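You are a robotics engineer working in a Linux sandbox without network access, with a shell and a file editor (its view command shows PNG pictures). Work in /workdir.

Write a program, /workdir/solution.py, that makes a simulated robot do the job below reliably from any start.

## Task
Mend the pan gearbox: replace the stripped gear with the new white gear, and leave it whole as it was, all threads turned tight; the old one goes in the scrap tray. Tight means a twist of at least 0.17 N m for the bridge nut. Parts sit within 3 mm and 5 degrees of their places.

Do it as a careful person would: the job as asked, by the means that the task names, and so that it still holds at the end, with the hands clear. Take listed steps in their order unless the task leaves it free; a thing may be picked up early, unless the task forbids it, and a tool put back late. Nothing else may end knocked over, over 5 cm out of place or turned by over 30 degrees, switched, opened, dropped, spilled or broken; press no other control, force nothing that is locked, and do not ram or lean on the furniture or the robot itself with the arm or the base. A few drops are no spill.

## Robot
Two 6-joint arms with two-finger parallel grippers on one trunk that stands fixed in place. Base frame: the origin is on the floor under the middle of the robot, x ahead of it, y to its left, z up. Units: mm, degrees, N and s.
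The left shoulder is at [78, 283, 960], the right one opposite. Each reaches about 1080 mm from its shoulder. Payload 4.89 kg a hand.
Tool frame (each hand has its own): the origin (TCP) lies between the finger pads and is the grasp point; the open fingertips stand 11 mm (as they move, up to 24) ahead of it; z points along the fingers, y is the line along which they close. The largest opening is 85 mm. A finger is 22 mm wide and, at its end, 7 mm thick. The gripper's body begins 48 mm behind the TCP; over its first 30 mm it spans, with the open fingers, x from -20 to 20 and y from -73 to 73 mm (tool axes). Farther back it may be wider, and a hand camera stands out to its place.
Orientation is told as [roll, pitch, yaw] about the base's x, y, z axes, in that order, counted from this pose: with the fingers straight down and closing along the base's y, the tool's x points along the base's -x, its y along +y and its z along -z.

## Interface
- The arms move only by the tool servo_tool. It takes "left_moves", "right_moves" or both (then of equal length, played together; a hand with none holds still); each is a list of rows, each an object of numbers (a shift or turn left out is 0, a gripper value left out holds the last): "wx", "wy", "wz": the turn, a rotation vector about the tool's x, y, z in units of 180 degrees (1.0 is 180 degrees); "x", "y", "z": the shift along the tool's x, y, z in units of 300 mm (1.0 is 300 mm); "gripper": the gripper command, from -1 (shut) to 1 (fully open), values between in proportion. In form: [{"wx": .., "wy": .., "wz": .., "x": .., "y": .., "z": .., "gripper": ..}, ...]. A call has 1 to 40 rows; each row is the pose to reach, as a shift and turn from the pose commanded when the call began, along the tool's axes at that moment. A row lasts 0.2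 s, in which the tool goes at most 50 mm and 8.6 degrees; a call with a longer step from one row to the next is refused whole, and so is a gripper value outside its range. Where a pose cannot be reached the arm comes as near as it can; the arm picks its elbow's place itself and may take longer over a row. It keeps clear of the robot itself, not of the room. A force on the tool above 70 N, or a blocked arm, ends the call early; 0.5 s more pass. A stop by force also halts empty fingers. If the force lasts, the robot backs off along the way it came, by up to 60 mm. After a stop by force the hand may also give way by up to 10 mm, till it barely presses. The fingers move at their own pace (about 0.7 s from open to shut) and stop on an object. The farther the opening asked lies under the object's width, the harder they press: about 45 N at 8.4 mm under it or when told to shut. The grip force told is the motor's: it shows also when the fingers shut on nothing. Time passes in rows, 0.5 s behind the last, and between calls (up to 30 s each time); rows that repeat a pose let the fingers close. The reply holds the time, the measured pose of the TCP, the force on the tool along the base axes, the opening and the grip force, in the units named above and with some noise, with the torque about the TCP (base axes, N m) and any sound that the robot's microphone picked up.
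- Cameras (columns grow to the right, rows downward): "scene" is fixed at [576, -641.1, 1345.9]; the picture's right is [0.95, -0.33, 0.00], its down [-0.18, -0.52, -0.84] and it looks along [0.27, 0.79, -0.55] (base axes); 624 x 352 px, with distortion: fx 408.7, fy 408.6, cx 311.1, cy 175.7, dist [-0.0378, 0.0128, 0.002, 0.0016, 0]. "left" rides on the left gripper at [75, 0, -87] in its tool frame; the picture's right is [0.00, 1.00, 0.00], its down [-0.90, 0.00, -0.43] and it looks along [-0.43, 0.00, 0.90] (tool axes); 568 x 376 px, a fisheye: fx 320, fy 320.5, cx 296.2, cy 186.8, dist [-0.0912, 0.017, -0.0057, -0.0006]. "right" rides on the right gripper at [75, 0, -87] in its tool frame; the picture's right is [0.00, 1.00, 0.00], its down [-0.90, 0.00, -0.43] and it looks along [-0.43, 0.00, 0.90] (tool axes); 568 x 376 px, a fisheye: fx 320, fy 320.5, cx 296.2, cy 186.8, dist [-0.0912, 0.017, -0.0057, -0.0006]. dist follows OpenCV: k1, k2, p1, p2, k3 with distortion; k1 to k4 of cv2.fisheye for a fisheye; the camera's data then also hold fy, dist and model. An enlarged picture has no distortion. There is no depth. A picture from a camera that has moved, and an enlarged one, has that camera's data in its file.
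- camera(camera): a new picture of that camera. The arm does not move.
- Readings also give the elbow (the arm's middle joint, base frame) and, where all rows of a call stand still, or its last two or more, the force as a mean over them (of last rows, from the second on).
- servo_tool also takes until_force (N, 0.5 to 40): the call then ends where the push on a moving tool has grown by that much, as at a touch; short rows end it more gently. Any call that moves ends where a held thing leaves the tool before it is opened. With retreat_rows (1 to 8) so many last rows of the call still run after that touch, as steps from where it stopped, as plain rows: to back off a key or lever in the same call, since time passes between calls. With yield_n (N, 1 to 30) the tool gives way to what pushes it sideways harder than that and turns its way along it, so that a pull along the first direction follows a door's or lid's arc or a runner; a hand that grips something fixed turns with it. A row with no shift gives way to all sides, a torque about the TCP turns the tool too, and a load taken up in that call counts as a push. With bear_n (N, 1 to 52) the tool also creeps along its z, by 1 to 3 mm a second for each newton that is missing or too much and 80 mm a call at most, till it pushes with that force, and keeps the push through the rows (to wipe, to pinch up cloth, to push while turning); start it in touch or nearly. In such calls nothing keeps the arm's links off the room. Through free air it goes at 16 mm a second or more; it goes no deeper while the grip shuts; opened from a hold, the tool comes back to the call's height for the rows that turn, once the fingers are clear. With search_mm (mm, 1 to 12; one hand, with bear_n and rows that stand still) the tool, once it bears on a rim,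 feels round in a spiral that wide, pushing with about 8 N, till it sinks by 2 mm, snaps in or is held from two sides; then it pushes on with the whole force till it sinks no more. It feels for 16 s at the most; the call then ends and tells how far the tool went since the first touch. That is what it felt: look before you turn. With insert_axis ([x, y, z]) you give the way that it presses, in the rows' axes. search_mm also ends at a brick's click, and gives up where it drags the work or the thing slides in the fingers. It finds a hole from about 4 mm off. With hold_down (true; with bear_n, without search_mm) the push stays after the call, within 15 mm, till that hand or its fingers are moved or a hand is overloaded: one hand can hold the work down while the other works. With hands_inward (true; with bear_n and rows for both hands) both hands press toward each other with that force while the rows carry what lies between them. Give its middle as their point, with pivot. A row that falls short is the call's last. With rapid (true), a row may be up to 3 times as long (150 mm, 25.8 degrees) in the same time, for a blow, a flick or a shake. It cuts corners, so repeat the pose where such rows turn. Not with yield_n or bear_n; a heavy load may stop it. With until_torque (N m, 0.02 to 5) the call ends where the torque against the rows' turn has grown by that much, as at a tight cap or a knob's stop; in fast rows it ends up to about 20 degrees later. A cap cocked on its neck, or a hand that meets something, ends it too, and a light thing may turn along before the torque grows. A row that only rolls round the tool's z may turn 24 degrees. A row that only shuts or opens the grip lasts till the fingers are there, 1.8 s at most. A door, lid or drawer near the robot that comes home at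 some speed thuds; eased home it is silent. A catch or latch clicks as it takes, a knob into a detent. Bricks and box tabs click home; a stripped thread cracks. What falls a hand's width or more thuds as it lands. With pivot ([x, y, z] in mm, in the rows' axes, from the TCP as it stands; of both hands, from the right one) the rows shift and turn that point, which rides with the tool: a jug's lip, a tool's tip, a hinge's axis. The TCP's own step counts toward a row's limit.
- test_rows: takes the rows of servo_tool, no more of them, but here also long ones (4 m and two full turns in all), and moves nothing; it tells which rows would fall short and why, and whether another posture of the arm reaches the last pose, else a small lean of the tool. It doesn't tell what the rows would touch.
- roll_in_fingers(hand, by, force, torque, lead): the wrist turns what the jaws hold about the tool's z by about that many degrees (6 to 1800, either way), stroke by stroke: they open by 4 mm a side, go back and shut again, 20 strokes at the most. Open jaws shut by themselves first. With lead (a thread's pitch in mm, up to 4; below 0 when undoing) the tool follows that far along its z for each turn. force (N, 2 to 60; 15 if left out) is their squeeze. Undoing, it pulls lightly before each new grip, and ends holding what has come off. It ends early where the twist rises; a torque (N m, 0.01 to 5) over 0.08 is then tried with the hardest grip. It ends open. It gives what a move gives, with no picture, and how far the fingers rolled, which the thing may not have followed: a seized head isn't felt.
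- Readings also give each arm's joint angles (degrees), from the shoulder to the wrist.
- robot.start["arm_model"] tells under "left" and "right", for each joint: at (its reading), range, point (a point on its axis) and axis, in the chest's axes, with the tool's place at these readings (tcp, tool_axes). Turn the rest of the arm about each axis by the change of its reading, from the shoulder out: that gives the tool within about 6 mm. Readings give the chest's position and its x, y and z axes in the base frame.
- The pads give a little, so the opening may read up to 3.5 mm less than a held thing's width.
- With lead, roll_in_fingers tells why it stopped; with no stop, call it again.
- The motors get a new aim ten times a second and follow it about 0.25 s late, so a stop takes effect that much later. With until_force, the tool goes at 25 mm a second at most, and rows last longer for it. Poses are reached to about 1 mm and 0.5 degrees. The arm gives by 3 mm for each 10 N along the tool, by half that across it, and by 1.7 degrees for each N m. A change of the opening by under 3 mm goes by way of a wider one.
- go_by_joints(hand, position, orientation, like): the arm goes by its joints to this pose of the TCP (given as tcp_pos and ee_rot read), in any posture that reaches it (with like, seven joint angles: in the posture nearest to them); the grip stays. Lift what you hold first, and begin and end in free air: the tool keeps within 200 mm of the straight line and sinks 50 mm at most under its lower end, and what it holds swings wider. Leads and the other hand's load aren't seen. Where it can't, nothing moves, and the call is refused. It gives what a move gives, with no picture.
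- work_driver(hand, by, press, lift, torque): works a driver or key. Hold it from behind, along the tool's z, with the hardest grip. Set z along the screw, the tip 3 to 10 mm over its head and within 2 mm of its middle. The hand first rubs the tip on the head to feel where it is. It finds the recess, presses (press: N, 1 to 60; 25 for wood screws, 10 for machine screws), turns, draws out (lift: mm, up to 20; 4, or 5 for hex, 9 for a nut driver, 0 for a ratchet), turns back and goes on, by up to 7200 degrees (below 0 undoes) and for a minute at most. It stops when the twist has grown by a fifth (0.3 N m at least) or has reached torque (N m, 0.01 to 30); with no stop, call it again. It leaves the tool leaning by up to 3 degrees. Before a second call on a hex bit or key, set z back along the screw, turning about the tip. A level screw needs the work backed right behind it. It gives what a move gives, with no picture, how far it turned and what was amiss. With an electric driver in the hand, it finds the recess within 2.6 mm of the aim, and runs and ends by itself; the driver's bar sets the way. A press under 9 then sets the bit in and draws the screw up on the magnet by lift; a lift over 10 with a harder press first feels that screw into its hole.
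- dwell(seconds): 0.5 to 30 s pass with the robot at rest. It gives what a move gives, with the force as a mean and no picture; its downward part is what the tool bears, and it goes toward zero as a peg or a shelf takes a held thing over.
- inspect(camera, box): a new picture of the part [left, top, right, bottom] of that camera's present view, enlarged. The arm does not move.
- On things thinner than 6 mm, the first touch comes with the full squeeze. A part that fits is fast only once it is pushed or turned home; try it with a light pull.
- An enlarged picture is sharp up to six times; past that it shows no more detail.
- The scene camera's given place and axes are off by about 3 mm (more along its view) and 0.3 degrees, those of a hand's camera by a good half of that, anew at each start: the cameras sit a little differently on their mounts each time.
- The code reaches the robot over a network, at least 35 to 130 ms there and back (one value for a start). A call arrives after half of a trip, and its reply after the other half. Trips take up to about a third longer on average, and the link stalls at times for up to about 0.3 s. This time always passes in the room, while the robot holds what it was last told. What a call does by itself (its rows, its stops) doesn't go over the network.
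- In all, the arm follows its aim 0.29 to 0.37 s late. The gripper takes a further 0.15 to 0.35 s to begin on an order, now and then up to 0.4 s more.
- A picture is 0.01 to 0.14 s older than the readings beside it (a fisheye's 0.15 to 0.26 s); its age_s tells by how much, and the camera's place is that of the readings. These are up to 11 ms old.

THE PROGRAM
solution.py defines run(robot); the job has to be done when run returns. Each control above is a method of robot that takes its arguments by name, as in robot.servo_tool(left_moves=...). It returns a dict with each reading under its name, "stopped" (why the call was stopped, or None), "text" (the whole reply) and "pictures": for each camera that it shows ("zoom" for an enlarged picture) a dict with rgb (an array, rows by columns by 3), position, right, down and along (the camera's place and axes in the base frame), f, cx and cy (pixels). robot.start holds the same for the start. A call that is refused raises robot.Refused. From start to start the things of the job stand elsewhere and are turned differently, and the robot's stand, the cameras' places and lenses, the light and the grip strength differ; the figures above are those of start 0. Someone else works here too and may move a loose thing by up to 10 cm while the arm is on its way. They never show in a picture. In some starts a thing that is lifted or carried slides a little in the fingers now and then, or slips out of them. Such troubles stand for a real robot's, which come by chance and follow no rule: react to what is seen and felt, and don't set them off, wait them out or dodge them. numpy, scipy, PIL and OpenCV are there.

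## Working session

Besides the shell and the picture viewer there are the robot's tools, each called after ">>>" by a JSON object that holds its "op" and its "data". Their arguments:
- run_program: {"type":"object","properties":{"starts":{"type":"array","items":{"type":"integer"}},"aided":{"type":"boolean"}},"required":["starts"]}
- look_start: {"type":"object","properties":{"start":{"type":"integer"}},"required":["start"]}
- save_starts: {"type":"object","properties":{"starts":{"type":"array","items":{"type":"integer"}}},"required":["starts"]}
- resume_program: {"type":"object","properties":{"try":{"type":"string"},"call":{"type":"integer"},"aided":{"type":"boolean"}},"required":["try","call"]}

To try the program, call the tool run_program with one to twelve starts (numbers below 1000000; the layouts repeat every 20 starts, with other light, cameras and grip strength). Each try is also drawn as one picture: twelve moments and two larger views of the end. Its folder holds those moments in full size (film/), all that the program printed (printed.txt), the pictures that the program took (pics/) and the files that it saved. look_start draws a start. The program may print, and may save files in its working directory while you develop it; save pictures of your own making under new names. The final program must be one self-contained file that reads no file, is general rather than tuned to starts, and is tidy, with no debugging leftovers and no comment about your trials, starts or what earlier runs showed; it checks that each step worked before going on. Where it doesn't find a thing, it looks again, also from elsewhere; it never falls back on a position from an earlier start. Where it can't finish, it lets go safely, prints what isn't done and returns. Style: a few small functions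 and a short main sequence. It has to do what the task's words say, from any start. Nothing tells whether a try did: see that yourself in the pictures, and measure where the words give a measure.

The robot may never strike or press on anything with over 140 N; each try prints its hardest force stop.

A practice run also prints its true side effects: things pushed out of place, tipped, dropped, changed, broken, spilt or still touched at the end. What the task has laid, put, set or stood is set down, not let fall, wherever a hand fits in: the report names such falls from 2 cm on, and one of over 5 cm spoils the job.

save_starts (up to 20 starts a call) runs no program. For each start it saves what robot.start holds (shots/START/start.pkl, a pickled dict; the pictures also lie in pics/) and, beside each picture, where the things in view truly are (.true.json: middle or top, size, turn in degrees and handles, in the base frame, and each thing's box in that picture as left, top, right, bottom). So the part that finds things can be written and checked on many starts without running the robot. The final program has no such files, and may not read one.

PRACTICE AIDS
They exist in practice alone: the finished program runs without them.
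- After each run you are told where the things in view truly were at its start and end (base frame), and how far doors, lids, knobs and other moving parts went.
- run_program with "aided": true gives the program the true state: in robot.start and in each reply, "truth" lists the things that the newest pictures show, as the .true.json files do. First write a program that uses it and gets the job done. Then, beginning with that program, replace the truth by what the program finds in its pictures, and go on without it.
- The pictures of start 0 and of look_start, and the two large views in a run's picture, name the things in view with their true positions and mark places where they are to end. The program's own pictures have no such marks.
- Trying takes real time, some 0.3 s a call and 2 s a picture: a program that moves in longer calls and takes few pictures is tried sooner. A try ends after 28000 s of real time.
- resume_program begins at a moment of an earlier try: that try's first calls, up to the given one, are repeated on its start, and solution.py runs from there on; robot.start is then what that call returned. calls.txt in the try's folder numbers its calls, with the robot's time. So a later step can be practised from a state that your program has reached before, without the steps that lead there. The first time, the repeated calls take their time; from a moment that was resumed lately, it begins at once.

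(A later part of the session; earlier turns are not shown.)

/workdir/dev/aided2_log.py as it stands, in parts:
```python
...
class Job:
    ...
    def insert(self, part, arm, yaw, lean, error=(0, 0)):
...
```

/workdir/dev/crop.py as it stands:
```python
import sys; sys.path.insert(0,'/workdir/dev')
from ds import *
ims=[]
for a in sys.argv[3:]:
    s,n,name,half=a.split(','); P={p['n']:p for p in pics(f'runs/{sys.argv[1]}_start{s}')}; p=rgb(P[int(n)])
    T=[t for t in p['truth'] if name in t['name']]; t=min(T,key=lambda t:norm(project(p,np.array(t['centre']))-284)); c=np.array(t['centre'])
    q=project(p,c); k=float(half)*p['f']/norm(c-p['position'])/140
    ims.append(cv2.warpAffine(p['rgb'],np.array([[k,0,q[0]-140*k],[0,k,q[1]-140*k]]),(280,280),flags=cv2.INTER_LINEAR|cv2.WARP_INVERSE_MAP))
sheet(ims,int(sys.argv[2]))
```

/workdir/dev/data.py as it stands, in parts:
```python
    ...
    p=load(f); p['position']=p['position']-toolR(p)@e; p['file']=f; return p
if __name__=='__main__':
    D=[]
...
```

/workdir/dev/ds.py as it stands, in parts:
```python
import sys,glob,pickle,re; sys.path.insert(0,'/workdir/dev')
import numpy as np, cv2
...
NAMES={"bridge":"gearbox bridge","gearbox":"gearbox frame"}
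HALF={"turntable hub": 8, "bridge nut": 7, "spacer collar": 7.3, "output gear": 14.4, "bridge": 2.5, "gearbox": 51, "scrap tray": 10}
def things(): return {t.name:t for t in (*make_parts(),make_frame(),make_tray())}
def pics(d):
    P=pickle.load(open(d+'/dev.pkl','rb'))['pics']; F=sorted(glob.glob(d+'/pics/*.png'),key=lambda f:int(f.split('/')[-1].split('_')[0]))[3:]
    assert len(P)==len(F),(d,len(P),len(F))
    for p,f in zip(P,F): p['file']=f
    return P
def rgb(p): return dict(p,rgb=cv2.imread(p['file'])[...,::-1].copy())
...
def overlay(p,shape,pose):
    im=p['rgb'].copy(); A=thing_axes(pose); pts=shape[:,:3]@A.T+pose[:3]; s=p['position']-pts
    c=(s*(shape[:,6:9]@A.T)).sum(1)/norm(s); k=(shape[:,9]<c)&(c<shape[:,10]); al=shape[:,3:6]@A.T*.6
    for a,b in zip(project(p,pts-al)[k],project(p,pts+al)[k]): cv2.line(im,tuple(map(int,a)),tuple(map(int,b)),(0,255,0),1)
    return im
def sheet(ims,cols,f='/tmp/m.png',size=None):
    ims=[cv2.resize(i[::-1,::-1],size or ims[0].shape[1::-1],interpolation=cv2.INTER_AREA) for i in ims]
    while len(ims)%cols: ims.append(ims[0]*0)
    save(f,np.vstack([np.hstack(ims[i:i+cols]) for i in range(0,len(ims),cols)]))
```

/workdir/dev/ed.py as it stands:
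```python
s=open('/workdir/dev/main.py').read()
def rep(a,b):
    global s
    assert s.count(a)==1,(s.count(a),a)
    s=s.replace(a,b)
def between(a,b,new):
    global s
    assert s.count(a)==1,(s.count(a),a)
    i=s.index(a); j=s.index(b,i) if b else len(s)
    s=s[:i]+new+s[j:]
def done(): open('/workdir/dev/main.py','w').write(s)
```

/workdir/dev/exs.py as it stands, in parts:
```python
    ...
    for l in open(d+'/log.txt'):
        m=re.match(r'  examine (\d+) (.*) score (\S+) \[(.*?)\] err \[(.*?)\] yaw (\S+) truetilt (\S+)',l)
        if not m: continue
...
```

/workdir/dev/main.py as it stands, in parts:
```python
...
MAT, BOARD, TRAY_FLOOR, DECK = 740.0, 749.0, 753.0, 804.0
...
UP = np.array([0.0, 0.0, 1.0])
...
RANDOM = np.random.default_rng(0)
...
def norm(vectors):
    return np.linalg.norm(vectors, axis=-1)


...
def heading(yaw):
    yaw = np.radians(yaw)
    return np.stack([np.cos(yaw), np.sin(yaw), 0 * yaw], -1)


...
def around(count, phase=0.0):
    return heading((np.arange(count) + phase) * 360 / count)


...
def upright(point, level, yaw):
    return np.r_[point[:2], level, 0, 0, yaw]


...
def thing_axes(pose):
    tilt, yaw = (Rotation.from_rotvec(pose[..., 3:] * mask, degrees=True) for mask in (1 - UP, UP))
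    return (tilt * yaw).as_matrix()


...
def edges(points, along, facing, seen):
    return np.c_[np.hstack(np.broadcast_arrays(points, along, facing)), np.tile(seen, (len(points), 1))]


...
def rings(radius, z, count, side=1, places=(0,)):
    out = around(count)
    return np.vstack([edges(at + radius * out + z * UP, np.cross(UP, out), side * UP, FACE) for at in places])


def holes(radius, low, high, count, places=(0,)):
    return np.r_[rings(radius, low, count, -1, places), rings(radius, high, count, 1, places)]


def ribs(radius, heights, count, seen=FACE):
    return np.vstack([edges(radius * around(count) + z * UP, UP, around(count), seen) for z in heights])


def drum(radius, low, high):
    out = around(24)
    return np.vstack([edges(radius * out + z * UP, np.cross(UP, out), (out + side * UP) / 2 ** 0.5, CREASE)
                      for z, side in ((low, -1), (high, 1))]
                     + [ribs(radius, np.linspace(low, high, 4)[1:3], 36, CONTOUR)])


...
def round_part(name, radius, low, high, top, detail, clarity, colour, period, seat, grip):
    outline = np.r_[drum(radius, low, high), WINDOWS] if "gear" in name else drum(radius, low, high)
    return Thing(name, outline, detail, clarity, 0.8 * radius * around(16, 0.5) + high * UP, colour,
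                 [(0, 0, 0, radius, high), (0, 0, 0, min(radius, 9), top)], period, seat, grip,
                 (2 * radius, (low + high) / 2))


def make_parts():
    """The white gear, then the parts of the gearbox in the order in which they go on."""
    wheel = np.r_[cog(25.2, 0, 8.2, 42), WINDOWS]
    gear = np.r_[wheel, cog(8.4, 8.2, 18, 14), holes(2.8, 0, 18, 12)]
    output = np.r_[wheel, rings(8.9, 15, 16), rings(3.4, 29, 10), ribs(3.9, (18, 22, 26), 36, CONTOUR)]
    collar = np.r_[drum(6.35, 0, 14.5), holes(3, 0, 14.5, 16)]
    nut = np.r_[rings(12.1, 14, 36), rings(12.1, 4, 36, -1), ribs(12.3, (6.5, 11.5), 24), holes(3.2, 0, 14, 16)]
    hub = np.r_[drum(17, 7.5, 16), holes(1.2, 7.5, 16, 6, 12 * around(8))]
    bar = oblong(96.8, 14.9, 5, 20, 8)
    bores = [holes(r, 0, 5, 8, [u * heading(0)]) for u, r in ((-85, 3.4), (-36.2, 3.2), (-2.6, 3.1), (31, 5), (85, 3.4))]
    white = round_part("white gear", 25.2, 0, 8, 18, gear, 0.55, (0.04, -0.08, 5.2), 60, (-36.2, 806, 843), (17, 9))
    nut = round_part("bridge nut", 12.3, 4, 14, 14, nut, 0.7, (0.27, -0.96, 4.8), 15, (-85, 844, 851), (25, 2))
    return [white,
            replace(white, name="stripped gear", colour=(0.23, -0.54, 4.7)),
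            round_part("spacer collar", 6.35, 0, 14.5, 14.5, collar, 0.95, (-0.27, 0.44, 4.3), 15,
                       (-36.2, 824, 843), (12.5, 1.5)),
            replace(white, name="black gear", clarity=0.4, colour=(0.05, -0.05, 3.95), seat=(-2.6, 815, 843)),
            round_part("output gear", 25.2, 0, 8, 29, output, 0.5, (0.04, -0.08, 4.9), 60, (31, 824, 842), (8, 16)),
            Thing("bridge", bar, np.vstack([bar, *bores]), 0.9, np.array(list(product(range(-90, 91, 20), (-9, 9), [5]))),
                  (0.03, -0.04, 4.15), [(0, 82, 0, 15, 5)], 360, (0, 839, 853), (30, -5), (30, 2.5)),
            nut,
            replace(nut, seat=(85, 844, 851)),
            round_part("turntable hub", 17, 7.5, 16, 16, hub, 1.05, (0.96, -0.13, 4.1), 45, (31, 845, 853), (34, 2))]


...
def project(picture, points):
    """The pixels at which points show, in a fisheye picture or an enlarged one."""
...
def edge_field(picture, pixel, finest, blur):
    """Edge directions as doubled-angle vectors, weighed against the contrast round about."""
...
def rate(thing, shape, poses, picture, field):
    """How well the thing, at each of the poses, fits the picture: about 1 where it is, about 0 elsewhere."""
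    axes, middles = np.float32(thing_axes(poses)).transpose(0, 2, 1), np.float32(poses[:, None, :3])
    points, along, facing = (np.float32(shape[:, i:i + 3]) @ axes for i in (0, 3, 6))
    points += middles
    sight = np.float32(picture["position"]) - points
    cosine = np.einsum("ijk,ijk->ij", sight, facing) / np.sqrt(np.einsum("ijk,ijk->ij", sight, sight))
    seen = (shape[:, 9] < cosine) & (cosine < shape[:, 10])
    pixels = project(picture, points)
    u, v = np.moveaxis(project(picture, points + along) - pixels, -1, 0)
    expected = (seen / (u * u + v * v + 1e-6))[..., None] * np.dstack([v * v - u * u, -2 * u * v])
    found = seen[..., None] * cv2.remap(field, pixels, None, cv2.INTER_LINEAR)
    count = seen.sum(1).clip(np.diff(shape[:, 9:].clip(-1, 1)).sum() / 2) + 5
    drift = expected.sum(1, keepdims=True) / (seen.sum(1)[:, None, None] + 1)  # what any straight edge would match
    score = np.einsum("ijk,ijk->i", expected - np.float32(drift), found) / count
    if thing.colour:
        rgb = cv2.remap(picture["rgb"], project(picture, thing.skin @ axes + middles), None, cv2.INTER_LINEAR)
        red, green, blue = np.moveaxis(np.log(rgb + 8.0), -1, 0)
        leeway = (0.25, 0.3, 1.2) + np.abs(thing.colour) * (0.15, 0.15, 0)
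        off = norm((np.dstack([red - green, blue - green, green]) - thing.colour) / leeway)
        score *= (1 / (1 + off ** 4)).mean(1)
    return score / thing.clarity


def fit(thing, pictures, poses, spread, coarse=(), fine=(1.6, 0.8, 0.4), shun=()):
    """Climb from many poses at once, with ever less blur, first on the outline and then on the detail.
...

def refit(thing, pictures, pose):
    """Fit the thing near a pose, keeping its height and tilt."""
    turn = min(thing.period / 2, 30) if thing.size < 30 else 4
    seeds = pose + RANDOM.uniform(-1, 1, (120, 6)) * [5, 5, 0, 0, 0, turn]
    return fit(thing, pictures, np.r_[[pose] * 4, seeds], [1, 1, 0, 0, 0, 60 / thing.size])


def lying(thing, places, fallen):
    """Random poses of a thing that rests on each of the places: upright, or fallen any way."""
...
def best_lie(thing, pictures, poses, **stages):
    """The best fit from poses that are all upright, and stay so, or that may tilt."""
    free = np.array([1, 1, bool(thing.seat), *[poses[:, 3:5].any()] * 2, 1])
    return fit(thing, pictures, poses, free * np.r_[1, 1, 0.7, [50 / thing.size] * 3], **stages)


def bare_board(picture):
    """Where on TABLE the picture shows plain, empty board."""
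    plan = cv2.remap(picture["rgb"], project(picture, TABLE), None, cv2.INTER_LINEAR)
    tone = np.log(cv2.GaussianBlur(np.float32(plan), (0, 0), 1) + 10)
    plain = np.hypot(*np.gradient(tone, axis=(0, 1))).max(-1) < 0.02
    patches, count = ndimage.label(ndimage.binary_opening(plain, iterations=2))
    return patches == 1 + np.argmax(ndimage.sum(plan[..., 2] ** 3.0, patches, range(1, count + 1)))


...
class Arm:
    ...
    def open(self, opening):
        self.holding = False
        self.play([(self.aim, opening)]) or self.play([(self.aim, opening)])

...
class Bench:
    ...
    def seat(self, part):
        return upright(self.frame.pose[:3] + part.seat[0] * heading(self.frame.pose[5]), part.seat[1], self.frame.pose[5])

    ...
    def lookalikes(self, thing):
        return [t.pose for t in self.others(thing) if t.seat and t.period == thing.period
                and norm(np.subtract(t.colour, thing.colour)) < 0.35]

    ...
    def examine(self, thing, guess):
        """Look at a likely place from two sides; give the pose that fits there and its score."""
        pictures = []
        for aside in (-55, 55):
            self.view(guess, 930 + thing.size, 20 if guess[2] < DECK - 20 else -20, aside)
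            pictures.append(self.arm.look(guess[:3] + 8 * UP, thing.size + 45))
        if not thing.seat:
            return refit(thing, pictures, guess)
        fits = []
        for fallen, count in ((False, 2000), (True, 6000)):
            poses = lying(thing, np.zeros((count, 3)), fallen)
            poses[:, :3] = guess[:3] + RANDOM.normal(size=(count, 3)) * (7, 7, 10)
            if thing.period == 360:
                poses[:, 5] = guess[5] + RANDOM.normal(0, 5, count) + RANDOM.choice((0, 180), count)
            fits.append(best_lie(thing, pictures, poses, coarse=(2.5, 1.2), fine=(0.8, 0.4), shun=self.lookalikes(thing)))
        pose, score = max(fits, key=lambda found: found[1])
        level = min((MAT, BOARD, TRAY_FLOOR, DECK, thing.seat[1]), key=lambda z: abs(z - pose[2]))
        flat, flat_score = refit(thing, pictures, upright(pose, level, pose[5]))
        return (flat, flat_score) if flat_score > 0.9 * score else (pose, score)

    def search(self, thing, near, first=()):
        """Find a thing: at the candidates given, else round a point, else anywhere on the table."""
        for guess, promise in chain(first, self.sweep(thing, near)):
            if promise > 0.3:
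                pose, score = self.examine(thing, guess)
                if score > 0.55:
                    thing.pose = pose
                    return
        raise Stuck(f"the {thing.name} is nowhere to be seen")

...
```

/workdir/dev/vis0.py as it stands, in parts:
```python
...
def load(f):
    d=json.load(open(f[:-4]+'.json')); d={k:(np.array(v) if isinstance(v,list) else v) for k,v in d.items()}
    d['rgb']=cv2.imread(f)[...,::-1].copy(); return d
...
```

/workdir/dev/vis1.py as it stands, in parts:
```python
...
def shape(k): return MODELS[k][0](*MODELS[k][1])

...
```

View /workdir/runs/012_start101/film.png

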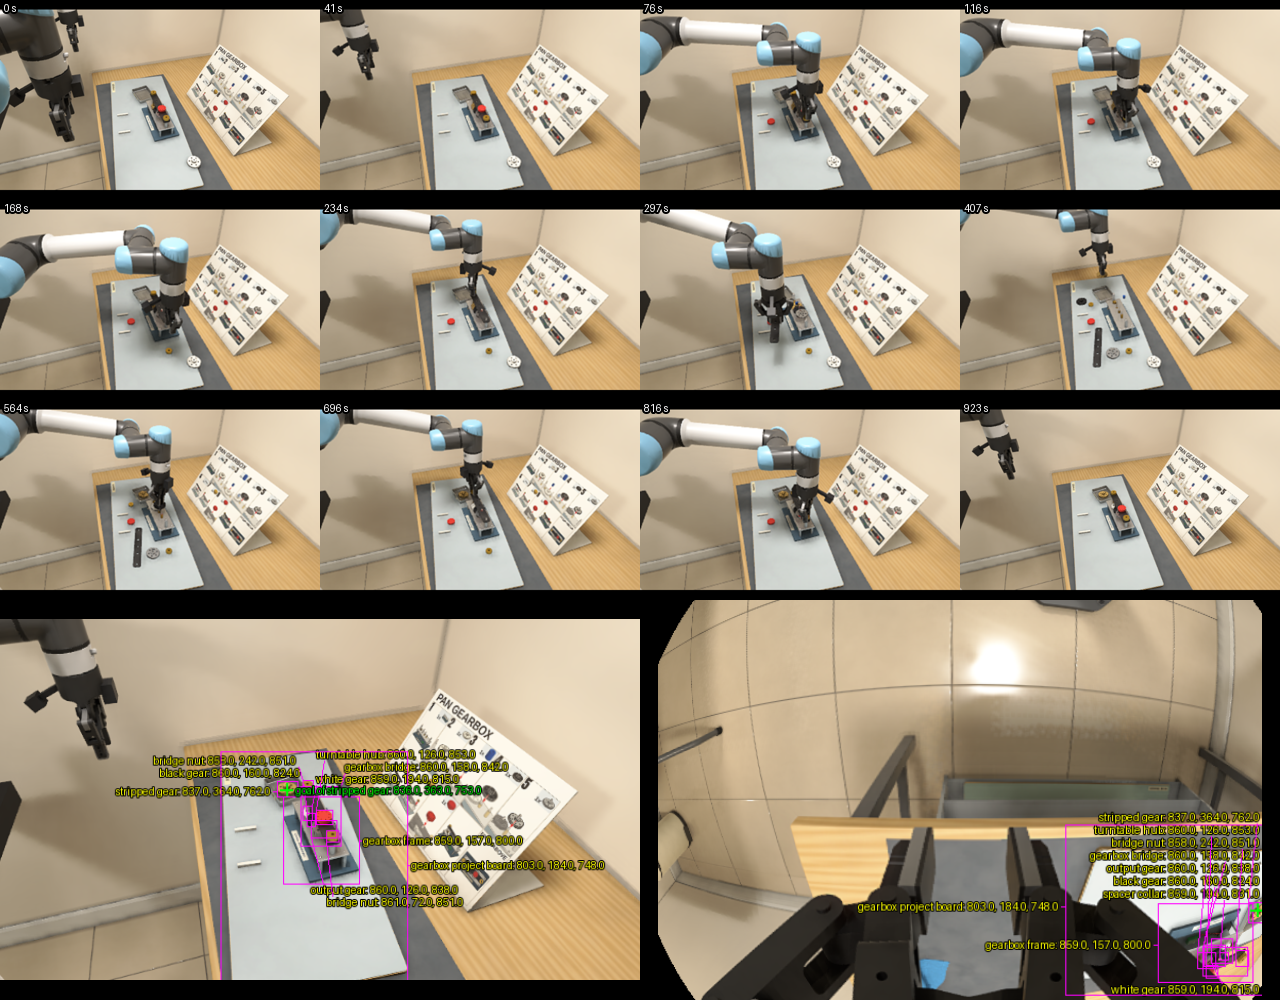

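```bash
cd /workdir; n=$(grep -m1 "stops so far" runs/012_start101/log.txt | awk '{print $1}'); echo $n; dev/lg 012_start101 $((n-7)) $((n+6)) 420
```

```text
358
 351 626.6 l feel<pick_up r6 [735.6 51.5 771. 0.1 0. 74.7] F [-1. 0.6 3.7] Tz 0.01 o 44.4 0.0 
 352 627.8 l settle<pick_up r2 [735.5 51.5 770.9 0. 0. 74.7] F [0.3 0.1 8.9] Tz -0.02 o 44.9 0.8 
 353 629.7 l settle<pick_up r2 [735.6 51.4 770.7 0. 0. 74.7] F [-0.6 0.3 13.4] Tz -0.02 o 45.0 2.1 
 354 630.9 l settle<pick_up r2 [735.8 51.4 770.7 0. 0. 74.7] F [-1.8 1.2 18.2] Tz 0.03 o 45.5 3.5 
 355 632.0 l settle<pick_up r2 [735.5 51.4 770.6 -0.1 -0.1 74.7] F [-0.9 4.7 21.1] Tz -0.04 o 45.5 4.0 
 356 633.1 l settle<pick_up r2 [735.7 51.3 770.3 -0.1 0. 74.7] F [-2.9 1.7 26.6] Tz 0.02 o 46.7 6.0 
 357 635.0 l settle<pick_up r2 [735.8 51.2 770.4 0. 0. 74.7] F [-1.2 0.8 31.2] Tz -0.02 o 45.9 7.7 
 358 636.5 l shut<pick_up r1 [734.3 51.5 772.6 0.2 0. 74.7] F [-1.5 2.2 2.9] Tz 0.01 o 29.8 36.6 stops so far: 1, the hardest at 70 N stopped in row 1 (left hand): the force on the tool passed its limit at 70 N (the readings are from after the stop); the commanded pose is now the measured one
 359 638.0 l rise<pick_up r4 [735.7 50.6 914.6 0.3 0. 74.7] F [ 0.1 0.6 -0.2] Tz 0.02 o 29.8 36.8 stops so far: 1, the hardest at 70 N
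 360 643.2 l travel<carry r22 [859.6 158.7 914. -0.1 0. -88.7] F [ 0.2 0. -0.6] Tz 0.05 o 29.8 36.8 stops so far: 1, the hardest at 70 N
 stayed 361 gearbox True score 0.77 no truth
 362 646.6 l feel<meet r12 [859.4 158.8 878.1 -0.1 0. -88.7] F [-0.2 0.3 -1.7] Tz 0.0 o 29.8 36.9 stops so far: 1, the hardest at 70 N
 363 647.8 l settle<meet r2 [860.1 157.5 878.7 -0.1 0. -89.2] F [ 0. -0.4 -0.6] Tz -0.03 o 29.8 36.3 stops so far: 1, the hardest at 70 N
 364 648.9 l settle<meet r2 [860.1 157.5 878.7 -0.1 0. -89.2] F [ 0.1 0.2 -0.7] Tz -0.03 o 29.8 37.3 stops so far: 1, the hardest at 70 N
```

```bash
cd /workdir; for s in 102 104 112; do echo == $s; grep -E "^== STEP|MISHAP|^  examine" runs/012_start$s/log.txt | sed -E 's/ +/ /g; s/no truth//' | cut -c1-110 | awk '/STEP/{printf "%s/%s ",$3,$5; next}{print}'; echo; done
```

```text
== 102
 examine 11 turntable hub score 0.90 [ 829.9 -119.4 845. 0. 0. 6.4]  2.5s
 examine 15 scrap tray score 1.10 [804.6 128.9 749. 0. 0. 148.3]  0.4s
 examine 20 white gear score 1.44 [ 927.5 -284.3 749. 0. 0. -6.4]  3.9s
0/20 1/41 2/90 3/208 4/227 5/243 6/262 7/277 8/295 !! MISHAP carry Mishap('it is not where it was')
 examine 304 white gear score 0.08 [ 927. -306. 753. 0. 0. 107.]  3.7s
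 examine 310 white gear score 1.50 [ 902.5 -347.4 749. 0. 0. 173.1]  4.4s
 examine 327 gearbox score 1.57 [ 848.4 -95.1 749. 0. 0. -128.6]  0.5s
9/338 10/355 11/372 12/389 13/408 14/572 15/630 
== 104
 examine 11 turntable hub score 1.01 [ 883.4 -209.7 845. 0. 0. 161.8]  2.4s
 examine 16 scrap tray score 1.14 [1017.9 138.9 749. 0. 0. 87. ]  0.4s
 examine 20 white gear score 1.39 [ 873.5 -5.2 749. 0. 0. -176.7]  3.5s
0/20 1/35 2/82 3/160 4/178 5/199 6/218 7/234 8/260  examine 283 gearbox score 1.46 [ 892.8 -180.2 749. 0. 0. -108.4]  0.5s
9/293 10/313 11/337 12/357 13/375  examine 397 gearbox score 1.15 [ 892.1 -179.8 749. 0. 0. -108.3]  0.5s
14/477 15/534 
== 112
 examine 11 turntable hub score 1.04 [ 884.7 37.7 845. 0. 0. -131. ]  2.6s
 examine 15 scrap tray score 1.26 [880.6 254.1 749. 0. 0. -90.6]  0.5s
 examine 20 white gear score 1.32 [ 933.6 -256.1 749. 0. 0. -13.4]  3.1s
0/20 1/37 2/127 3/176 4/196 5/214 6/231 7/252 8/270 9/307 10/333 !! MISHAP carry Mishap('it is not in the fingers')
 examine 347 black gear score 0.94 [ 726. -109.8 749. 0. 0. 148.6]  5.3s
11/369 12/394 13/411 14/467 15/571 
```

```bash
cd /workdir; dev/lg 012_start108 147 156 130 | grep -v -E "^ (lie|refit)"; echo; dev/lg 012_start112 340 347 130| grep -v -E "^ (lie|refit)"; echo; dev/lg 012_start113 143 152 130| grep -v -E "^ (lie|refit)"; echo; dev/lg 012_start119 320 328 130| grep -v -E "^ (lie|refit)"
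```

```text
 147 293.0 r feel<pick_up r5 [ 843. -128.1 884.7 0. -0.1 81.3] F [-0.5 0.5 -0.5] Tz 0.02 o 8.1 44.4 
 148 294.0 r rise<pick_up r1 [ 843. -128. 909.3 0. -0.1 81.3] F [ 0.7 0.3 -0.9] Tz 0.0 o 8.1 44.7 
 149 296.9 r travel<carry r12 [746.1 -37. 909.5 0.1 -0.2 3.2] F [0.5 0. 0.5] Tz -0.01 o 0.0 33.2 stopped in row 12 (right hand): t
!! MISHAP carry Mishap('it is not in the fingers')
 150 299.0 r travel<view r7 [ 673.6 -36.6 1027.8 -0.2 -9.9 -0.1] F [ 0.5 -0.4 -0.7] Tz -0.02 o 85.2 0.0 
 152 302.6 r travel<view r6 [ 747.3 -114.6 972.6 -0.2 -9.9 -0.1] F [0.6 0.3 0.4] Tz 0.03 o 85.2 0.0 
 154 304.6 r travel<view r6 [746.8 -5.2 972.3 -0.2 -9.9 -0.1] F [ 0.2 -0.8 -0.6] Tz -0.01 o 85.2 0.1 
 examine 155 output gear score 1.49 [ 770.8 -60.4 749. 0. 0. -151.7] no truth 4.4s
== STEP 5 call 155 black gear None
= route black gear [848.9 -94.7 815. 0. 0. -98.6] -> [ 718. -278. 749. 0. 0. -150.] right [ 0. 0. 51.4] [0. 0. 0.]
 156 311.6 r travel<pick_up r8 [849.2 -94.4 910.5 0. -0.1 51.5] F [-0.4 -0.7 0.1] Tz 0.02 o 31.1 0.0 

 340 621.5 l settle<pick_up r2 [ 755.3 -109.7 803.9 0. 0.1 -0.8] F [ 0.2 -0.4 0.5] Tz 0.03 o 30.7 0.0 
 341 623.4 l feel<pick_up r6 [ 755.3 -109.7 782.6 0.1 -0.3 -0.4] F [-0.3 0.3 -0.6] Tz -0.01 o 30.7 0.0 
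 342 624.9 l shut<pick_up r1 [ 755.3 -109.7 782.5 0.1 -0.3 -0.4] F [ 0.2 -0.1 -0.1] Tz 0.0 o 0.0 35.8 
!! MISHAP carry Mishap('it is not in the fingers')
 343 626.2 l rise<use r3 [ 755.9 -111. 908.4 0. -0.4 -0.4] F [-0.3 0.2 -0.2] Tz 0.0 o 0.0 35.2 
 344 627.9 l travel<view r5 [ 731.5 -165.5 973. 0.1 -10. 0.1] F [ 0.1 -0.7 0.4] Tz 0.01 o 85.3 0.1 
 346 629.9 l travel<view r6 [732.3 -53.5 972.5 0.1 -10. 0.1] F [0.1 0.8 0.2] Tz 0.02 o 85.3 0.2 
 examine 347 black gear score 0.94 [ 726. -109.8 749. 0. 0. 148.6] no truth 5.3s
= route black gear [ 726. -109.8 749. 0. 0. 148.6] -> [882.3 71.1 815. 0. 0. -86. ] left [ 0. 0. -1.4] [ 0. 0. -56.]

 143 274.7 r settle<pick_up r2 [830.5 -28.4 857.8 0.1 0. 61.8] F [0.5 1.2 0.4] Tz 0.04 o 44.4 0.1 
 144 276.8 r shut<pick_up r1 [830.6 -28.3 857.9 0.1 0. 61.8] F [-0.4 -0.7 2.7] Tz -0.03 o 30.0 41.0 
 145 278.3 r feel<pick_up r4 [830.4 -28.6 874.2 0.1 0. 61.8] F [ 0.1 0.1 -0.9] Tz -0.02 o 0.0 31.3 
!! MISHAP carry Mishap('it is not in the fingers')
 146 279.1 r rise<use r1 [831. -28.8 873.5 0.2 0.1 61.7] F [ 0.7 0. -2. ] Tz -0.04 o 0.0 31.5 stopped in row 1 (right hand): the h
 147 279.9 r rise<use r1 [829.1 -28.3 910.1 0.1 0. 61.8] F [-0.1 0.2 0.1] Tz 0.01 o 0.0 30.8 
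 148 283.0 r travel<view r12 [ 845.6 -83.7 1045.5 0.1 -10. 0.2] F [ 0.1 -1.1 0.2] Tz 0.02 o 85.1 0.2 
 150 285.0 r travel<view r6 [ 816.8 27.2 1046. 0.1 -10. 0.2] F [-0.9 0.8 -0.5] Tz -0.02 o 85.1 0.1 
 examine 151 bridge score 1.23 [ 830. -27.8 839. 0. 0. -118.5] no truth 2.1s
= route bridge [ 830. -27.8 839. 0. 0. -118.5] -> [ 904. -134. 749. 0. 0. -105.] right [ 0. 0. 61.5] [ 0. 0. 75.]
 152 289.8 r travel<pick_up r9 [828.4 -28.1 910.9 0.1 0. 61.5] F [-0.8 0.6 0.6] Tz -0.02 o 44.6 0.1 

 320 537.7 l pick_up<carry r1 [809.5 23.1 772.3 0. 0.2 -0.2] F [0. 0. 0.1] Tz 0.03 o 44.5 0.0 
 321 539.0 l shut<pick_up r1 [809.5 23.1 772.5 0. 0.2 -0.2] F [ 0. -0.5 -0.2] Tz 0.03 o 29.6 37.6 
 322 540.5 l rise<pick_up r4 [809.5 22.7 914.7 0. 0.1 -0.2] F [-0.2 -0.7 0.1] Tz -0.02 o 0.2 30.0 
!! MISHAP carry Mishap('it is not in the fingers')
 323 542.6 l travel<view r7 [ 786. -30.7 1050.4 -0.2 -9.9 -0.2] F [0. 0.1 0.7] Tz -0.02 o 84.9 0.2 
 325 544.5 l travel<view r6 [ 785.6 79.8 1049.6 -0.2 -9.9 -0.2] F [-0.3 1.2 0.8] Tz -0.03 o 84.9 0.0 
 examine 326 bridge score 1.34 [808.2 27.1 749. 0. 0. -0.1] no truth 2.4s
= route bridge [808.2 27.1 749. 0. 0. -0.1] -> [868.7 178.6 839. 0. 0. -69.4] left [ 0. 0. -0.1] [ 0. 0. -69.4]
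 327 548.8 l travel<pick_up r4 [807.1 27.3 909.7 0.1 -0.1 -0.1] F [0. 0.3 1.1] Tz -0.01 o 43.9 0.0 
 328 550.6 l pick_up<carry r6 [808.1 26.7 796.6 0.1 -0.2 -0.1] F [-0.9 0.4 0.1] Tz 0.0 o 43.9 0.1 
```

```bash
cd /workdir; python dev/crop.py 011 4 23,82,nut,22 23,417,nut,22 29,377,nut,22 29,404,nut,22 29,402,nut,22 27,506,hub,26 27,653,hub,26 35,264,collar,18 && echo ok
```

```text
ok
```

View /tmp/m.png

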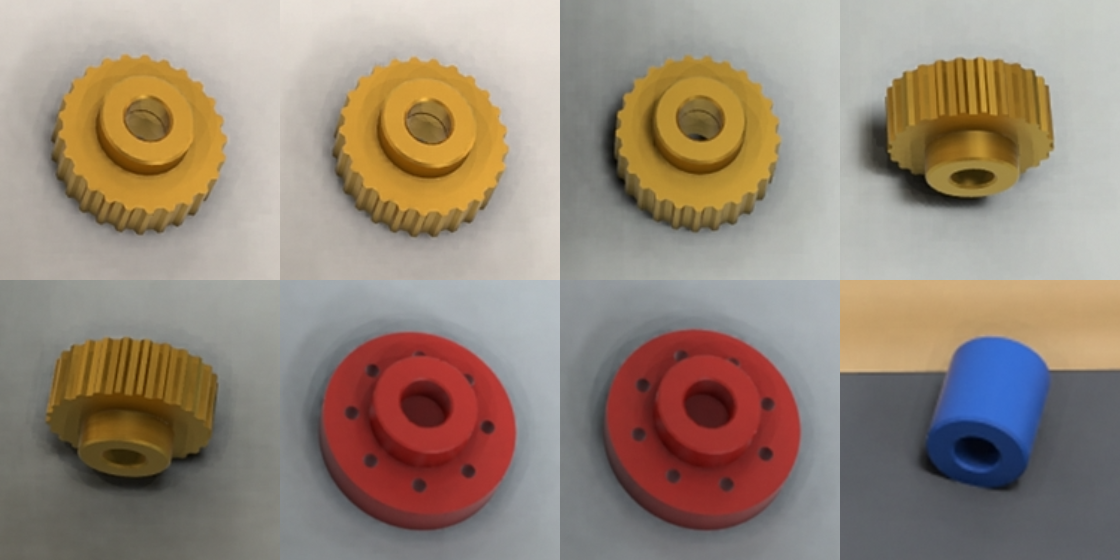

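```bash
cd /workdir; cp dev/main.py dev/main_012.py; cat > /tmp/e.py <<'E'
import sys; sys.path.insert(0,'/workdir/dev')
from ed import *
rep('''def refit(thing, pictures, pose):''','''def refit(thing, pictures, pose, shun=()):''')
rep('''[1, 1, 0, 0, 0, 60 / thing.size])''','''[1, 1, 0, 0, 0, 60 / thing.size], shun=shun)''')
between('''        if not thing.seat:
            return refit(thing, pictures, guess)''','''    def search(self''','''        return find_lie(thing, pictures, guess, self.lookalikes(thing)) if thing.seat else refit(thing, pictures, guess)

''')
rep('''def bare_board(picture):''','''def find_lie(part, pictures, guess, shun):
    """How a part lies near a guessed pose, and the score; it stands flat on a known level if that fits as well."""
    fits = []
    for fallen, count in ((False, 2000), (True, 6000)):
        poses = lying(part, np.zeros((count, 3)), fallen)
        poses[:, :3] = guess[:3] + RANDOM.normal(size=(count, 3)) * (7, 7, 10)
        if part.period == 360:
            poses[:, 5] = guess[5] + RANDOM.normal(0, 5, count) + RANDOM.choice((0, 180), count)
        fits.append(best_lie(part, pictures, poses, coarse=(2.5, 1.2), fine=(0.8, 0.4), shun=shun))
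    pose, score = max(fits, key=lambda found: found[1])
    level = min((MAT, BOARD, TRAY_FLOOR, DECK, part.seat[1]), key=lambda z: abs(z - pose[2]))
    flat, flat_score = refit(part, pictures, upright(pose, level, pose[5]), shun)
    return (flat, flat_score) if flat_score > 0.9 * score else (pose, score)


def bare_board(picture):''')
done()
E
python /tmp/e.py
cat > dev/cases.py <<'E'
import sys; sys.path.insert(0,'/workdir/dev')
from ds import *
def cases(pattern):
    """examine pairs with a true part of that name near the result; one for each distinct true lie"""
    for d in sorted(glob.glob(f'/workdir/runs/{pattern}')):
        P=pics(d); idx={p['n']:i for i,p in enumerate(P)}; seen=set()
        for l in open(d+'/log.txt'):
            m=re.match(r'  examine (\d+) (.*) score (\S+) \[(.*?)\]',l)
            if not m or m[2] in('gearbox','scrap tray'): continue
            i=idx[int(m[1])]; g=np.array(m[4].split(),float); name=m[2]
            T=[t for p in P[i-1:i+1] for t in p['truth'] if t['name']==NAMES.get(name,name)]
            t=min(T,key=lambda t:norm(g[:3]-t['centre'])) if T else None
            if t and norm((g[:3]-t['centre'])[:2])>30: t=None
            key=(name,*np.round(np.array(t['centre'] if t else g[:3])/(3 if t else 30)),t and round(t['tilt']/10))
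            if key in seen: continue
            seen.add(key)
            yield dict(id=f"{d[-11:].replace('_start','/')}/{m[1]}",name=name,pics=P[i-1:i+1],guess=g,true=t,score=float(m[3]))
if __name__=='__main__':
    import collections
    C=list(cases('01[01]_*')); pickle.dump(C,open('/tmp/cases.pkl','wb'))
    print(collections.Counter((c['name'],c['true'] and int(round(c['true']['tilt']/45)*45)) for c in C))
E
python dev/cases.py
```

```text
Counter({('white gear', None): 32, ('turntable hub', 0): 29, ('white gear', 0): 23, ('bridge nut', 180): 13, ('black gear', None): 11, ('bridge nut', 0): 9, ('output gear', 0): 9, ('bridge', 0): 8, ('black gear', 0): 7, ('spacer collar', 0): 3, ('turntable hub', 180): 3, ('output gear', None): 2, ('spacer collar', 90): 2, ('bridge', None): 2, ('bridge', 45): 2, ('black gear', 180): 1, ('turntable hub', None): 1, ('stripped gear', 0): 1, ('bridge nut', 90): 1, ('spacer collar', None): 1, ('white gear', 45): 1, ('black gear', 45): 1})
```

```bash
cd /workdir; cat > /tmp/dims.py <<'E'
import sys; sys.path.insert(0,'/workdir/dev')
from ds import *
C=pickle.load(open('/tmp/cases.pkl','rb')); T=things()
def run(name,mk,H,scans):
    data=[]
    for c in [c for c in C if c['name']==name and c['true'] and c['true']['tilt']>170][:5]:
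        ps=[rgb(p) for p in c['pics']]; t=replace(T[name],detail=mk,clarity=1)
        p0=np.r_[np.array(c['true']['centre'])+[0,0,H/2],180,0,0]
        seeds=p0+RANDOM.normal(size=(200,6))*[1,1,1,0,0,30]
        p,s=fit(t,ps,seeds,[1,1,1,0,0,4],fine=(.8,.4,.25)); print(c['id'],p-p0,round(s,2))
        data.append((t,p,[(q,edge_field(q,norm(p[:3]-q['position'])/q['f'],.2,.2)) for q in ps]))
    for label,f,vals in scans:
        print(label,*[f"{v:.1f}:{np.mean([rate(replace(t,colour=None),f(v),p[None],*w)[0] for t,p,V in data for w in V]):.2f}" for v in vals])
nut=np.r_[rings(12.1,5.5,36,-1),ribs(12.3,(7.5,12),24),holes(3.2,0,14,16),rings(6.5,0,24,-1)]
def crease(r,z,side,seen=(0.2,2)):
    out=around(24); return edges(r*out+z*UP,np.cross(UP,out),out,seen)
run('bridge nut',nut,14,[('neck r',lambda v:rings(v,0,24,-1),np.arange(5.4,7.4,.2)),('bore',lambda v:rings(v,0,24,-1),np.arange(2.2,3.8,.2)),
 ('low z',lambda v:rings(12.1,v,36,-1),np.arange(3,8,.5)),('rim r',lambda v:rings(v,5.5,36,-1),np.arange(11.2,13,.2)),('junction z',lambda v:crease(6.5,v,-1),np.arange(3,8,.5)),('foot z',lambda v:crease(12.1,v,-1),np.arange(11,16,.5))])
hub=np.r_[drum(17,7.5,16),holes(1.2,7.5,16,6,12*around(8)),rings(9,0,24,-1),rings(4.2,0,16,-1)]
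run('turntable hub',hub,16,[('neck r',lambda v:rings(v,0,24,-1),np.arange(8,10,.2)),('bore',lambda v:rings(v,0,24,-1),np.arange(3.4,5,.2)),
 ('neck z',lambda v:rings(9,v,36,-1),np.arange(-2,3,.5)),('junction z',lambda v:crease(9,v,-1),np.arange(4,10,.5))])
E
OMP_NUM_THREADS=1 python /tmp/dims.py
```

```text
011/23/82 [ -0.04  -0.08   0.25   0.     0.   -29.59] 0.71
011/23/466 [ -0.95   0.12   0.87   0.     0.   -17.33] 0.73
011/23/620 [ -0.06  -0.51   0.41   0.     0.   -20.13] 0.76
011/23/661 [-0.78 -0.11  1.06  0.    0.   15.37] 0.76
011/29/377 [ -0.11   0.35   1.15   0.     0.   -25.29] 0.77
neck r 5.4:0.01 5.6:0.05 5.8:0.13 6.0:0.26 6.2:0.43 6.4:0.61 6.6:0.75 6.8:0.81 7.0:0.78 7.2:0.65
bore 2.2:0.13 2.4:0.19 2.6:0.33 2.8:0.60 3.0:0.94 3.2:1.18 3.4:1.21 3.6:1.09
low z 3.0:0.58 3.5:0.68 4.0:0.76 4.5:0.81 5.0:0.81 5.5:0.78 6.0:0.72 6.5:0.62 7.0:0.53 7.5:0.45
rim r 11.2:0.29 11.4:0.42 11.6:0.55 11.8:0.67 12.0:0.76 12.2:0.80 12.4:0.79 12.6:0.69 12.8:0.54 13.0:0.39
junction z 3.0:0.26 3.5:0.22 4.0:0.25 4.5:0.34 5.0:0.49 5.5:0.60 6.0:0.60 6.5:0.49 7.0:0.36 7.5:0.25
foot z 11.0:0.14 11.5:0.15 12.0:0.16 12.5:0.19 13.0:0.25 13.5:0.35 14.0:0.46 14.5:0.53 15.0:0.51 15.5:0.42
011/27/506 [-0.1  -0.07 -1.27  0.    0.    6.61] 1.19
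011/27/532 [  0.35   0.01  -1.19   0.     0.   -31.42] 1.19
011/27/592 [-0.44 -0.4  -0.23  0.    0.   30.39] 1.14
neck r 8.0:0.22 8.2:0.38 8.4:0.59 8.6:0.79 8.8:0.90 9.0:0.87 9.2:0.72 9.4:0.53 9.6:0.35 9.8:0.27
bore 3.4:0.30 3.6:0.44 3.8:0.65 4.0:0.90 4.2:1.11 4.4:1.21 4.6:1.15 4.8:0.94
neck z -2.0:0.44 -1.5:0.56 -1.0:0.71 -0.5:0.83 0.0:0.89 0.5:0.90 1.0:0.83 1.5:0.71 2.0:0.56 2.5:0.45
junction z 4.0:0.08 4.5:0.12 5.0:0.18 5.5:0.27 6.0:0.36 6.5:0.45 7.0:0.50 7.5:0.48 8.0:0.42 8.5:0.32 9.0:0.24 9.5:0.18
```

```bash
cd /workdir; cat > /tmp/e.py <<'E'
import sys; sys.path.insert(0,'/workdir/dev')
from ed import *
between('''    nut = np.r_[rings(12.1, 14, 36)''','''    bar = oblong''','''    nut = np.r_[holes(12.1, 5.2, 14, 36), ribs(12.3, (7.5, 12), 24), holes(3.2, 0, 14, 16), rings(6.8, 0, 32, -1)]
    hub = np.r_[drum(17, 7.5, 16), holes(1.2, 7.5, 16, 6, 12 * around(8)), rings(8.9, 0, 24, -1), rings(4.3, 0, 16, -1)]
''')
rep('''round_part("bridge nut", 12.3, 4, 14, 14''','''round_part("bridge nut", 12.3, 5.2, 14, 14''')
rep('''    count = seen.sum(1).clip(np.diff(shape[:, 9:].clip(-1, 1)).sum() / 2) + 5
''','''    count = np.sqrt((seen.sum(1) + 5) * (np.diff(shape[:, 9:].clip(-1, 1)).sum() / 2 + 5))
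''')
done()
E
python /tmp/e.py
cat > dev/t_lie.py <<'E'
import sys,time; sys.path.insert(0,'/workdir/dev')
from ds import *
C=pickle.load(open('/tmp/cases.pkl','rb')); T=things(); got=[]
_b=M.best_lie
def bl(*a,**k): r=_b(*a,**k); got.append(r); return r
M.best_lie=bl
C=sorted([c for c in C if re.search(sys.argv[2],c['name'])],key=lambda c:(c['name'],c['true']['tilt'] if c['true'] else -1))
for c in C[int(sys.argv[1])::2]:
    t=c['true']; g=c['guess'].copy()
    if t: g[:3]=np.array(t['centre'])-[0,0,6]+RANDOM.normal(size=3)*3
    got.clear(); p,s=find_lie(T[c['name']],[rgb(p) for p in c['pics']],g,())
    e=norm(p[:3]+thing_axes(p)[:,2]*HALF.get(c['name'],9)-t['centre']) if t else 0; tl=np.degrees(np.arccos(thing_axes(p)[2,2].clip(-1,1)))
    bad=(s>.45 if not t else s<.65 or e>2.5 or abs(tl-t['tilt'])>6)
    print(c['name'][-8:],t and t['tilt'],c['id'][2:],f"{s:.2f} e{e:.1f} t{tl:.0f} up{got[0][1]:.2f} f{got[1][1]:.2f}",'BAD'*int(bad),flush=True)
E
cat > dev/two <<'E'
#!/bin/bash
s=$1; shift; export OMP_NUM_THREADS=1; python /workdir/dev/$s 0 "$@" > /tmp/o0 & python /workdir/dev/$s 1 "$@" > /tmp/o1; wait; sort /tmp/o0 /tmp/o1
E
chmod +x dev/two; dev/two t_lie.py "nut|hub|collar"
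```

```text
able hub 0 0/12/11 0.98 e0.8 t0 up0.98 f0.98 
able hub 0 0/13/11 0.94 e0.6 t0 up0.99 f0.98 
able hub 0 0/15/11 0.88 e0.4 t0 up0.94 f0.92 
able hub 0 0/16/11 0.96 e0.4 t0 up0.97 f0.97 
able hub 0 0/19/11 1.02 e1.1 t0 up1.02 f0.97 
able hub 0 1/20/11 0.97 e0.2 t0 up0.97 f0.96 
able hub 0 1/20/551 1.08 e1.0 t0 up1.07 f1.07 
able hub 0 1/23/11 1.02 e1.0 t0 up1.02 f1.00 
able hub 0 1/24/11 0.96 e0.9 t1 up0.96 f0.96 
able hub 0 1/24/38 1.05 e0.6 t0 up1.05 f1.04 
able hub 0 1/25/11 1.02 e1.1 t0 up1.02 f1.01 
able hub 0 1/27/11 1.00 e0.6 t0 up1.00 f0.99 
able hub 0 1/29/11 1.02 e0.9 t0 up1.02 f1.00 
able hub 0 1/30/11 0.99 e0.8 t0 up1.00 f0.99 
able hub 0 1/32/11 0.85 e1.0 t0 up0.87 f0.85 
able hub 0 1/32/36 0.97 e0.7 t0 up0.97 f0.96 
able hub 0 1/35/11 0.97 e0.7 t0 up0.98 f0.97 
able hub 0 1/35/36 1.04 e1.0 t0 up1.04 f1.03 
able hub 0 1/37/11 0.99 e0.1 t0 up1.02 f1.01 
able hub 0 1/38/11 0.89 e0.6 t0 up0.98 f0.97 
able hub 0 1/46/11 1.02 e0.1 t0 up1.02 f1.01 
able hub 0 1/46/37 1.09 e0.2 t0 up1.09 f1.10 
able hub 0 10/1/11 0.92 e0.4 t0 up1.02 f1.01 
able hub 0 10/2/11 1.00 e1.1 t0 up1.00 f0.99 
able hub 0 10/4/11 0.87 e0.3 t0 up0.87 f0.87 
able hub 0 10/5/11 0.79 e0.5 t0 up0.81 f0.81 
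able hub 0 10/7/11 0.97 e1.2 t0 up0.97 f0.97 
able hub 0 10/8/11 1.01 e1.2 t0 up1.01 f0.98 
able hub 0 10/9/11 0.93 e0.6 t0 up0.98 f0.97 
able hub 180 1/27/506 1.07 e1.4 t180 up0.91 f1.07 
able hub 180 1/27/532 1.04 e2.0 t180 up0.93 f1.04 
able hub 180 1/27/592 0.81 e9.0 t0 up0.88 f0.78 BAD
able hub None 1/27/624 1.11 e0.0 t179 up0.94 f1.11 BAD
idge nut 0 1/25/125 1.03 e1.1 t4 up1.01 f1.03 
idge nut 0 1/25/491 0.89 e0.8 t0 up0.92 f0.93 
idge nut 0 1/25/511 1.04 e0.8 t0 up1.07 f1.06 
idge nut 0 1/29/85 1.10 e1.9 t3 up1.06 f1.10 
idge nut 0 1/30/81 1.09 e0.3 t0 up1.09 f1.10 
idge nut 0 1/37/84 1.11 e1.1 t0 up1.12 f1.12 
idge nut 0 1/38/83 1.06 e0.7 t0 up1.06 f1.08 
idge nut 0 10/4/159 1.10 e0.1 t0 up1.09 f1.11 
idge nut 12 1/27/128 1.02 e0.6 t14 up0.67 f1.02 
idge nut 180 1/23/466 1.11 e0.8 t177 up0.72 f1.11 
idge nut 180 1/23/620 0.77 e3.7 t12 up0.73 f0.77 BAD
idge nut 180 1/23/661 0.77 e3.2 t12 up0.74 f0.77 BAD
idge nut 180 1/23/82 1.03 e0.7 t179 up0.71 f1.03 
idge nut 180 1/29/377 0.76 e2.8 t13 up0.73 f0.76 BAD
idge nut 180 1/30/129 0.79 e3.3 t13 up0.74 f0.79 BAD
idge nut 180 1/30/353 0.78 e3.2 t13 up0.74 f0.78 BAD
idge nut 180 1/30/378 0.79 e2.8 t13 up0.75 f0.79 BAD
idge nut 180 1/30/401 0.78 e3.4 t13 up0.74 f0.78 BAD
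idge nut 180 1/30/441 0.78 e3.5 t12 up0.74 f0.78 BAD
idge nut 180 1/35/189 0.76 e3.6 t2 up0.74 f0.76 BAD
idge nut 180 1/38/523 0.74 e3.3 t13 up0.71 f0.74 BAD
idge nut 180 1/38/578 0.75 e2.6 t13 up0.71 f0.75 BAD
idge nut 90 1/29/404 0.36 e3.0 t23 up0.26 f0.36 BAD
r collar 0 1/20/204 1.23 e0.7 t0 up1.26 f1.25 
r collar 0 1/25/212 1.13 e0.9 t0 up1.17 f1.17 
r collar 0 1/46/215 1.26 e0.5 t0 up1.26 f1.24 
r collar 90 1/35/264 0.59 e1.8 t88 up0.23 f0.59 BAD
r collar 90 1/37/299 0.81 e1.7 t90 up0.27 f0.81 
r collar None 1/35/257 0.03 e0.0 t35 up0.02 f0.03 
```

```bash
cd /workdir; cat > /tmp/side.py <<'E'
import sys; sys.path.insert(0,'/workdir/dev')
from ds import *
C=pickle.load(open('/tmp/cases.pkl','rb')); T=things(); ims=[]
for c in [c for c in C if c['true'] and 80<c['true']['tilt']<100]:
    t=T[c['name']]; ps=[rgb(p) for p in c['pics']]
    P=np.c_[np.zeros((3000,3)),90*heading(RANDOM.uniform(0,360,3000))[:,:2],RANDOM.uniform(0,360,3000)]
    P[:,:3]=c['true']['centre']-thing_axes(P)[:,:,2]*7+RANDOM.normal(size=(3000,3))
    p,s=best_lie(t,ps,P,fine=(.8,.4)); print(c['id'],c['true'],p,s)
    for b in (2.5,1.2):
        print(b,[rate(t,t.outline,p[None],q,edge_field(q,norm(p[:3]-q['position'])/q['f'],.9,b)) for q in ps],[rate(replace(t,colour=None),t.outline,p[None],q,edge_field(q,norm(p[:3]-q['position'])/q['f'],.9,b)) for q in ps])
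    for q in ps:
        im=overlay(q,t.detail,p); u=project(q,np.array(c['true']['centre'])).astype(int).clip(110,450); ims.append(im[u[1]-110:u[1]+110,u[0]-110:u[0]+110])
sheet(ims,6,size=(220,220))
E
OMP_NUM_THREADS=1 python /tmp/side.py
```

```text
011/29/404 {'name': 'bridge nut', 'centre': [844.0, 203.0, 762.0], 'size': [25.0, 25.0, 14.0], 'yaw': -92.0, 'tilt': 90, 'foot_top_z': [744.0, 779.0]} [838.09 204.54 760.95   5.34  86.84 116.51] 0.9615041385346828
2.5 [array([0.49]), array([0.4])] [array([0.5]), array([0.43])]
1.2 [array([0.87]), array([0.71])] [array([0.88]), array([0.77])]
011/35/264 {'name': 'spacer collar', 'centre': [1043.0, -65.0, 746.0], 'size': [13.0, 12.0, 15.0], 'yaw': -108.0, 'tilt': 90, 'foot_top_z': [737.0, 755.0]} [1035.74  -63.99  747.93   26.61   83.37  101.9 ] 0.6005773350418946
2.5 [array([0.18]), array([0.23])] [array([0.29]), array([0.37])]
1.2 [array([0.38]), array([0.47])] [array([0.61]), array([0.75])]
011/37/299 {'name': 'spacer collar', 'centre': [717.0, 41.0, 755.0], 'size': [13.0, 12.0, 15.0], 'yaw': -71.0, 'tilt': 90, 'foot_top_z': [747.0, 763.0]} [725.75  43.84 754.35  30.28 -84.91  22.87] 0.8089736666560015
2.5 [array([0.32]), array([0.25])] [array([0.35]), array([0.28])]
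1.2 [array([0.65]), array([0.43])] [array([0.7]), array([0.48])]
```

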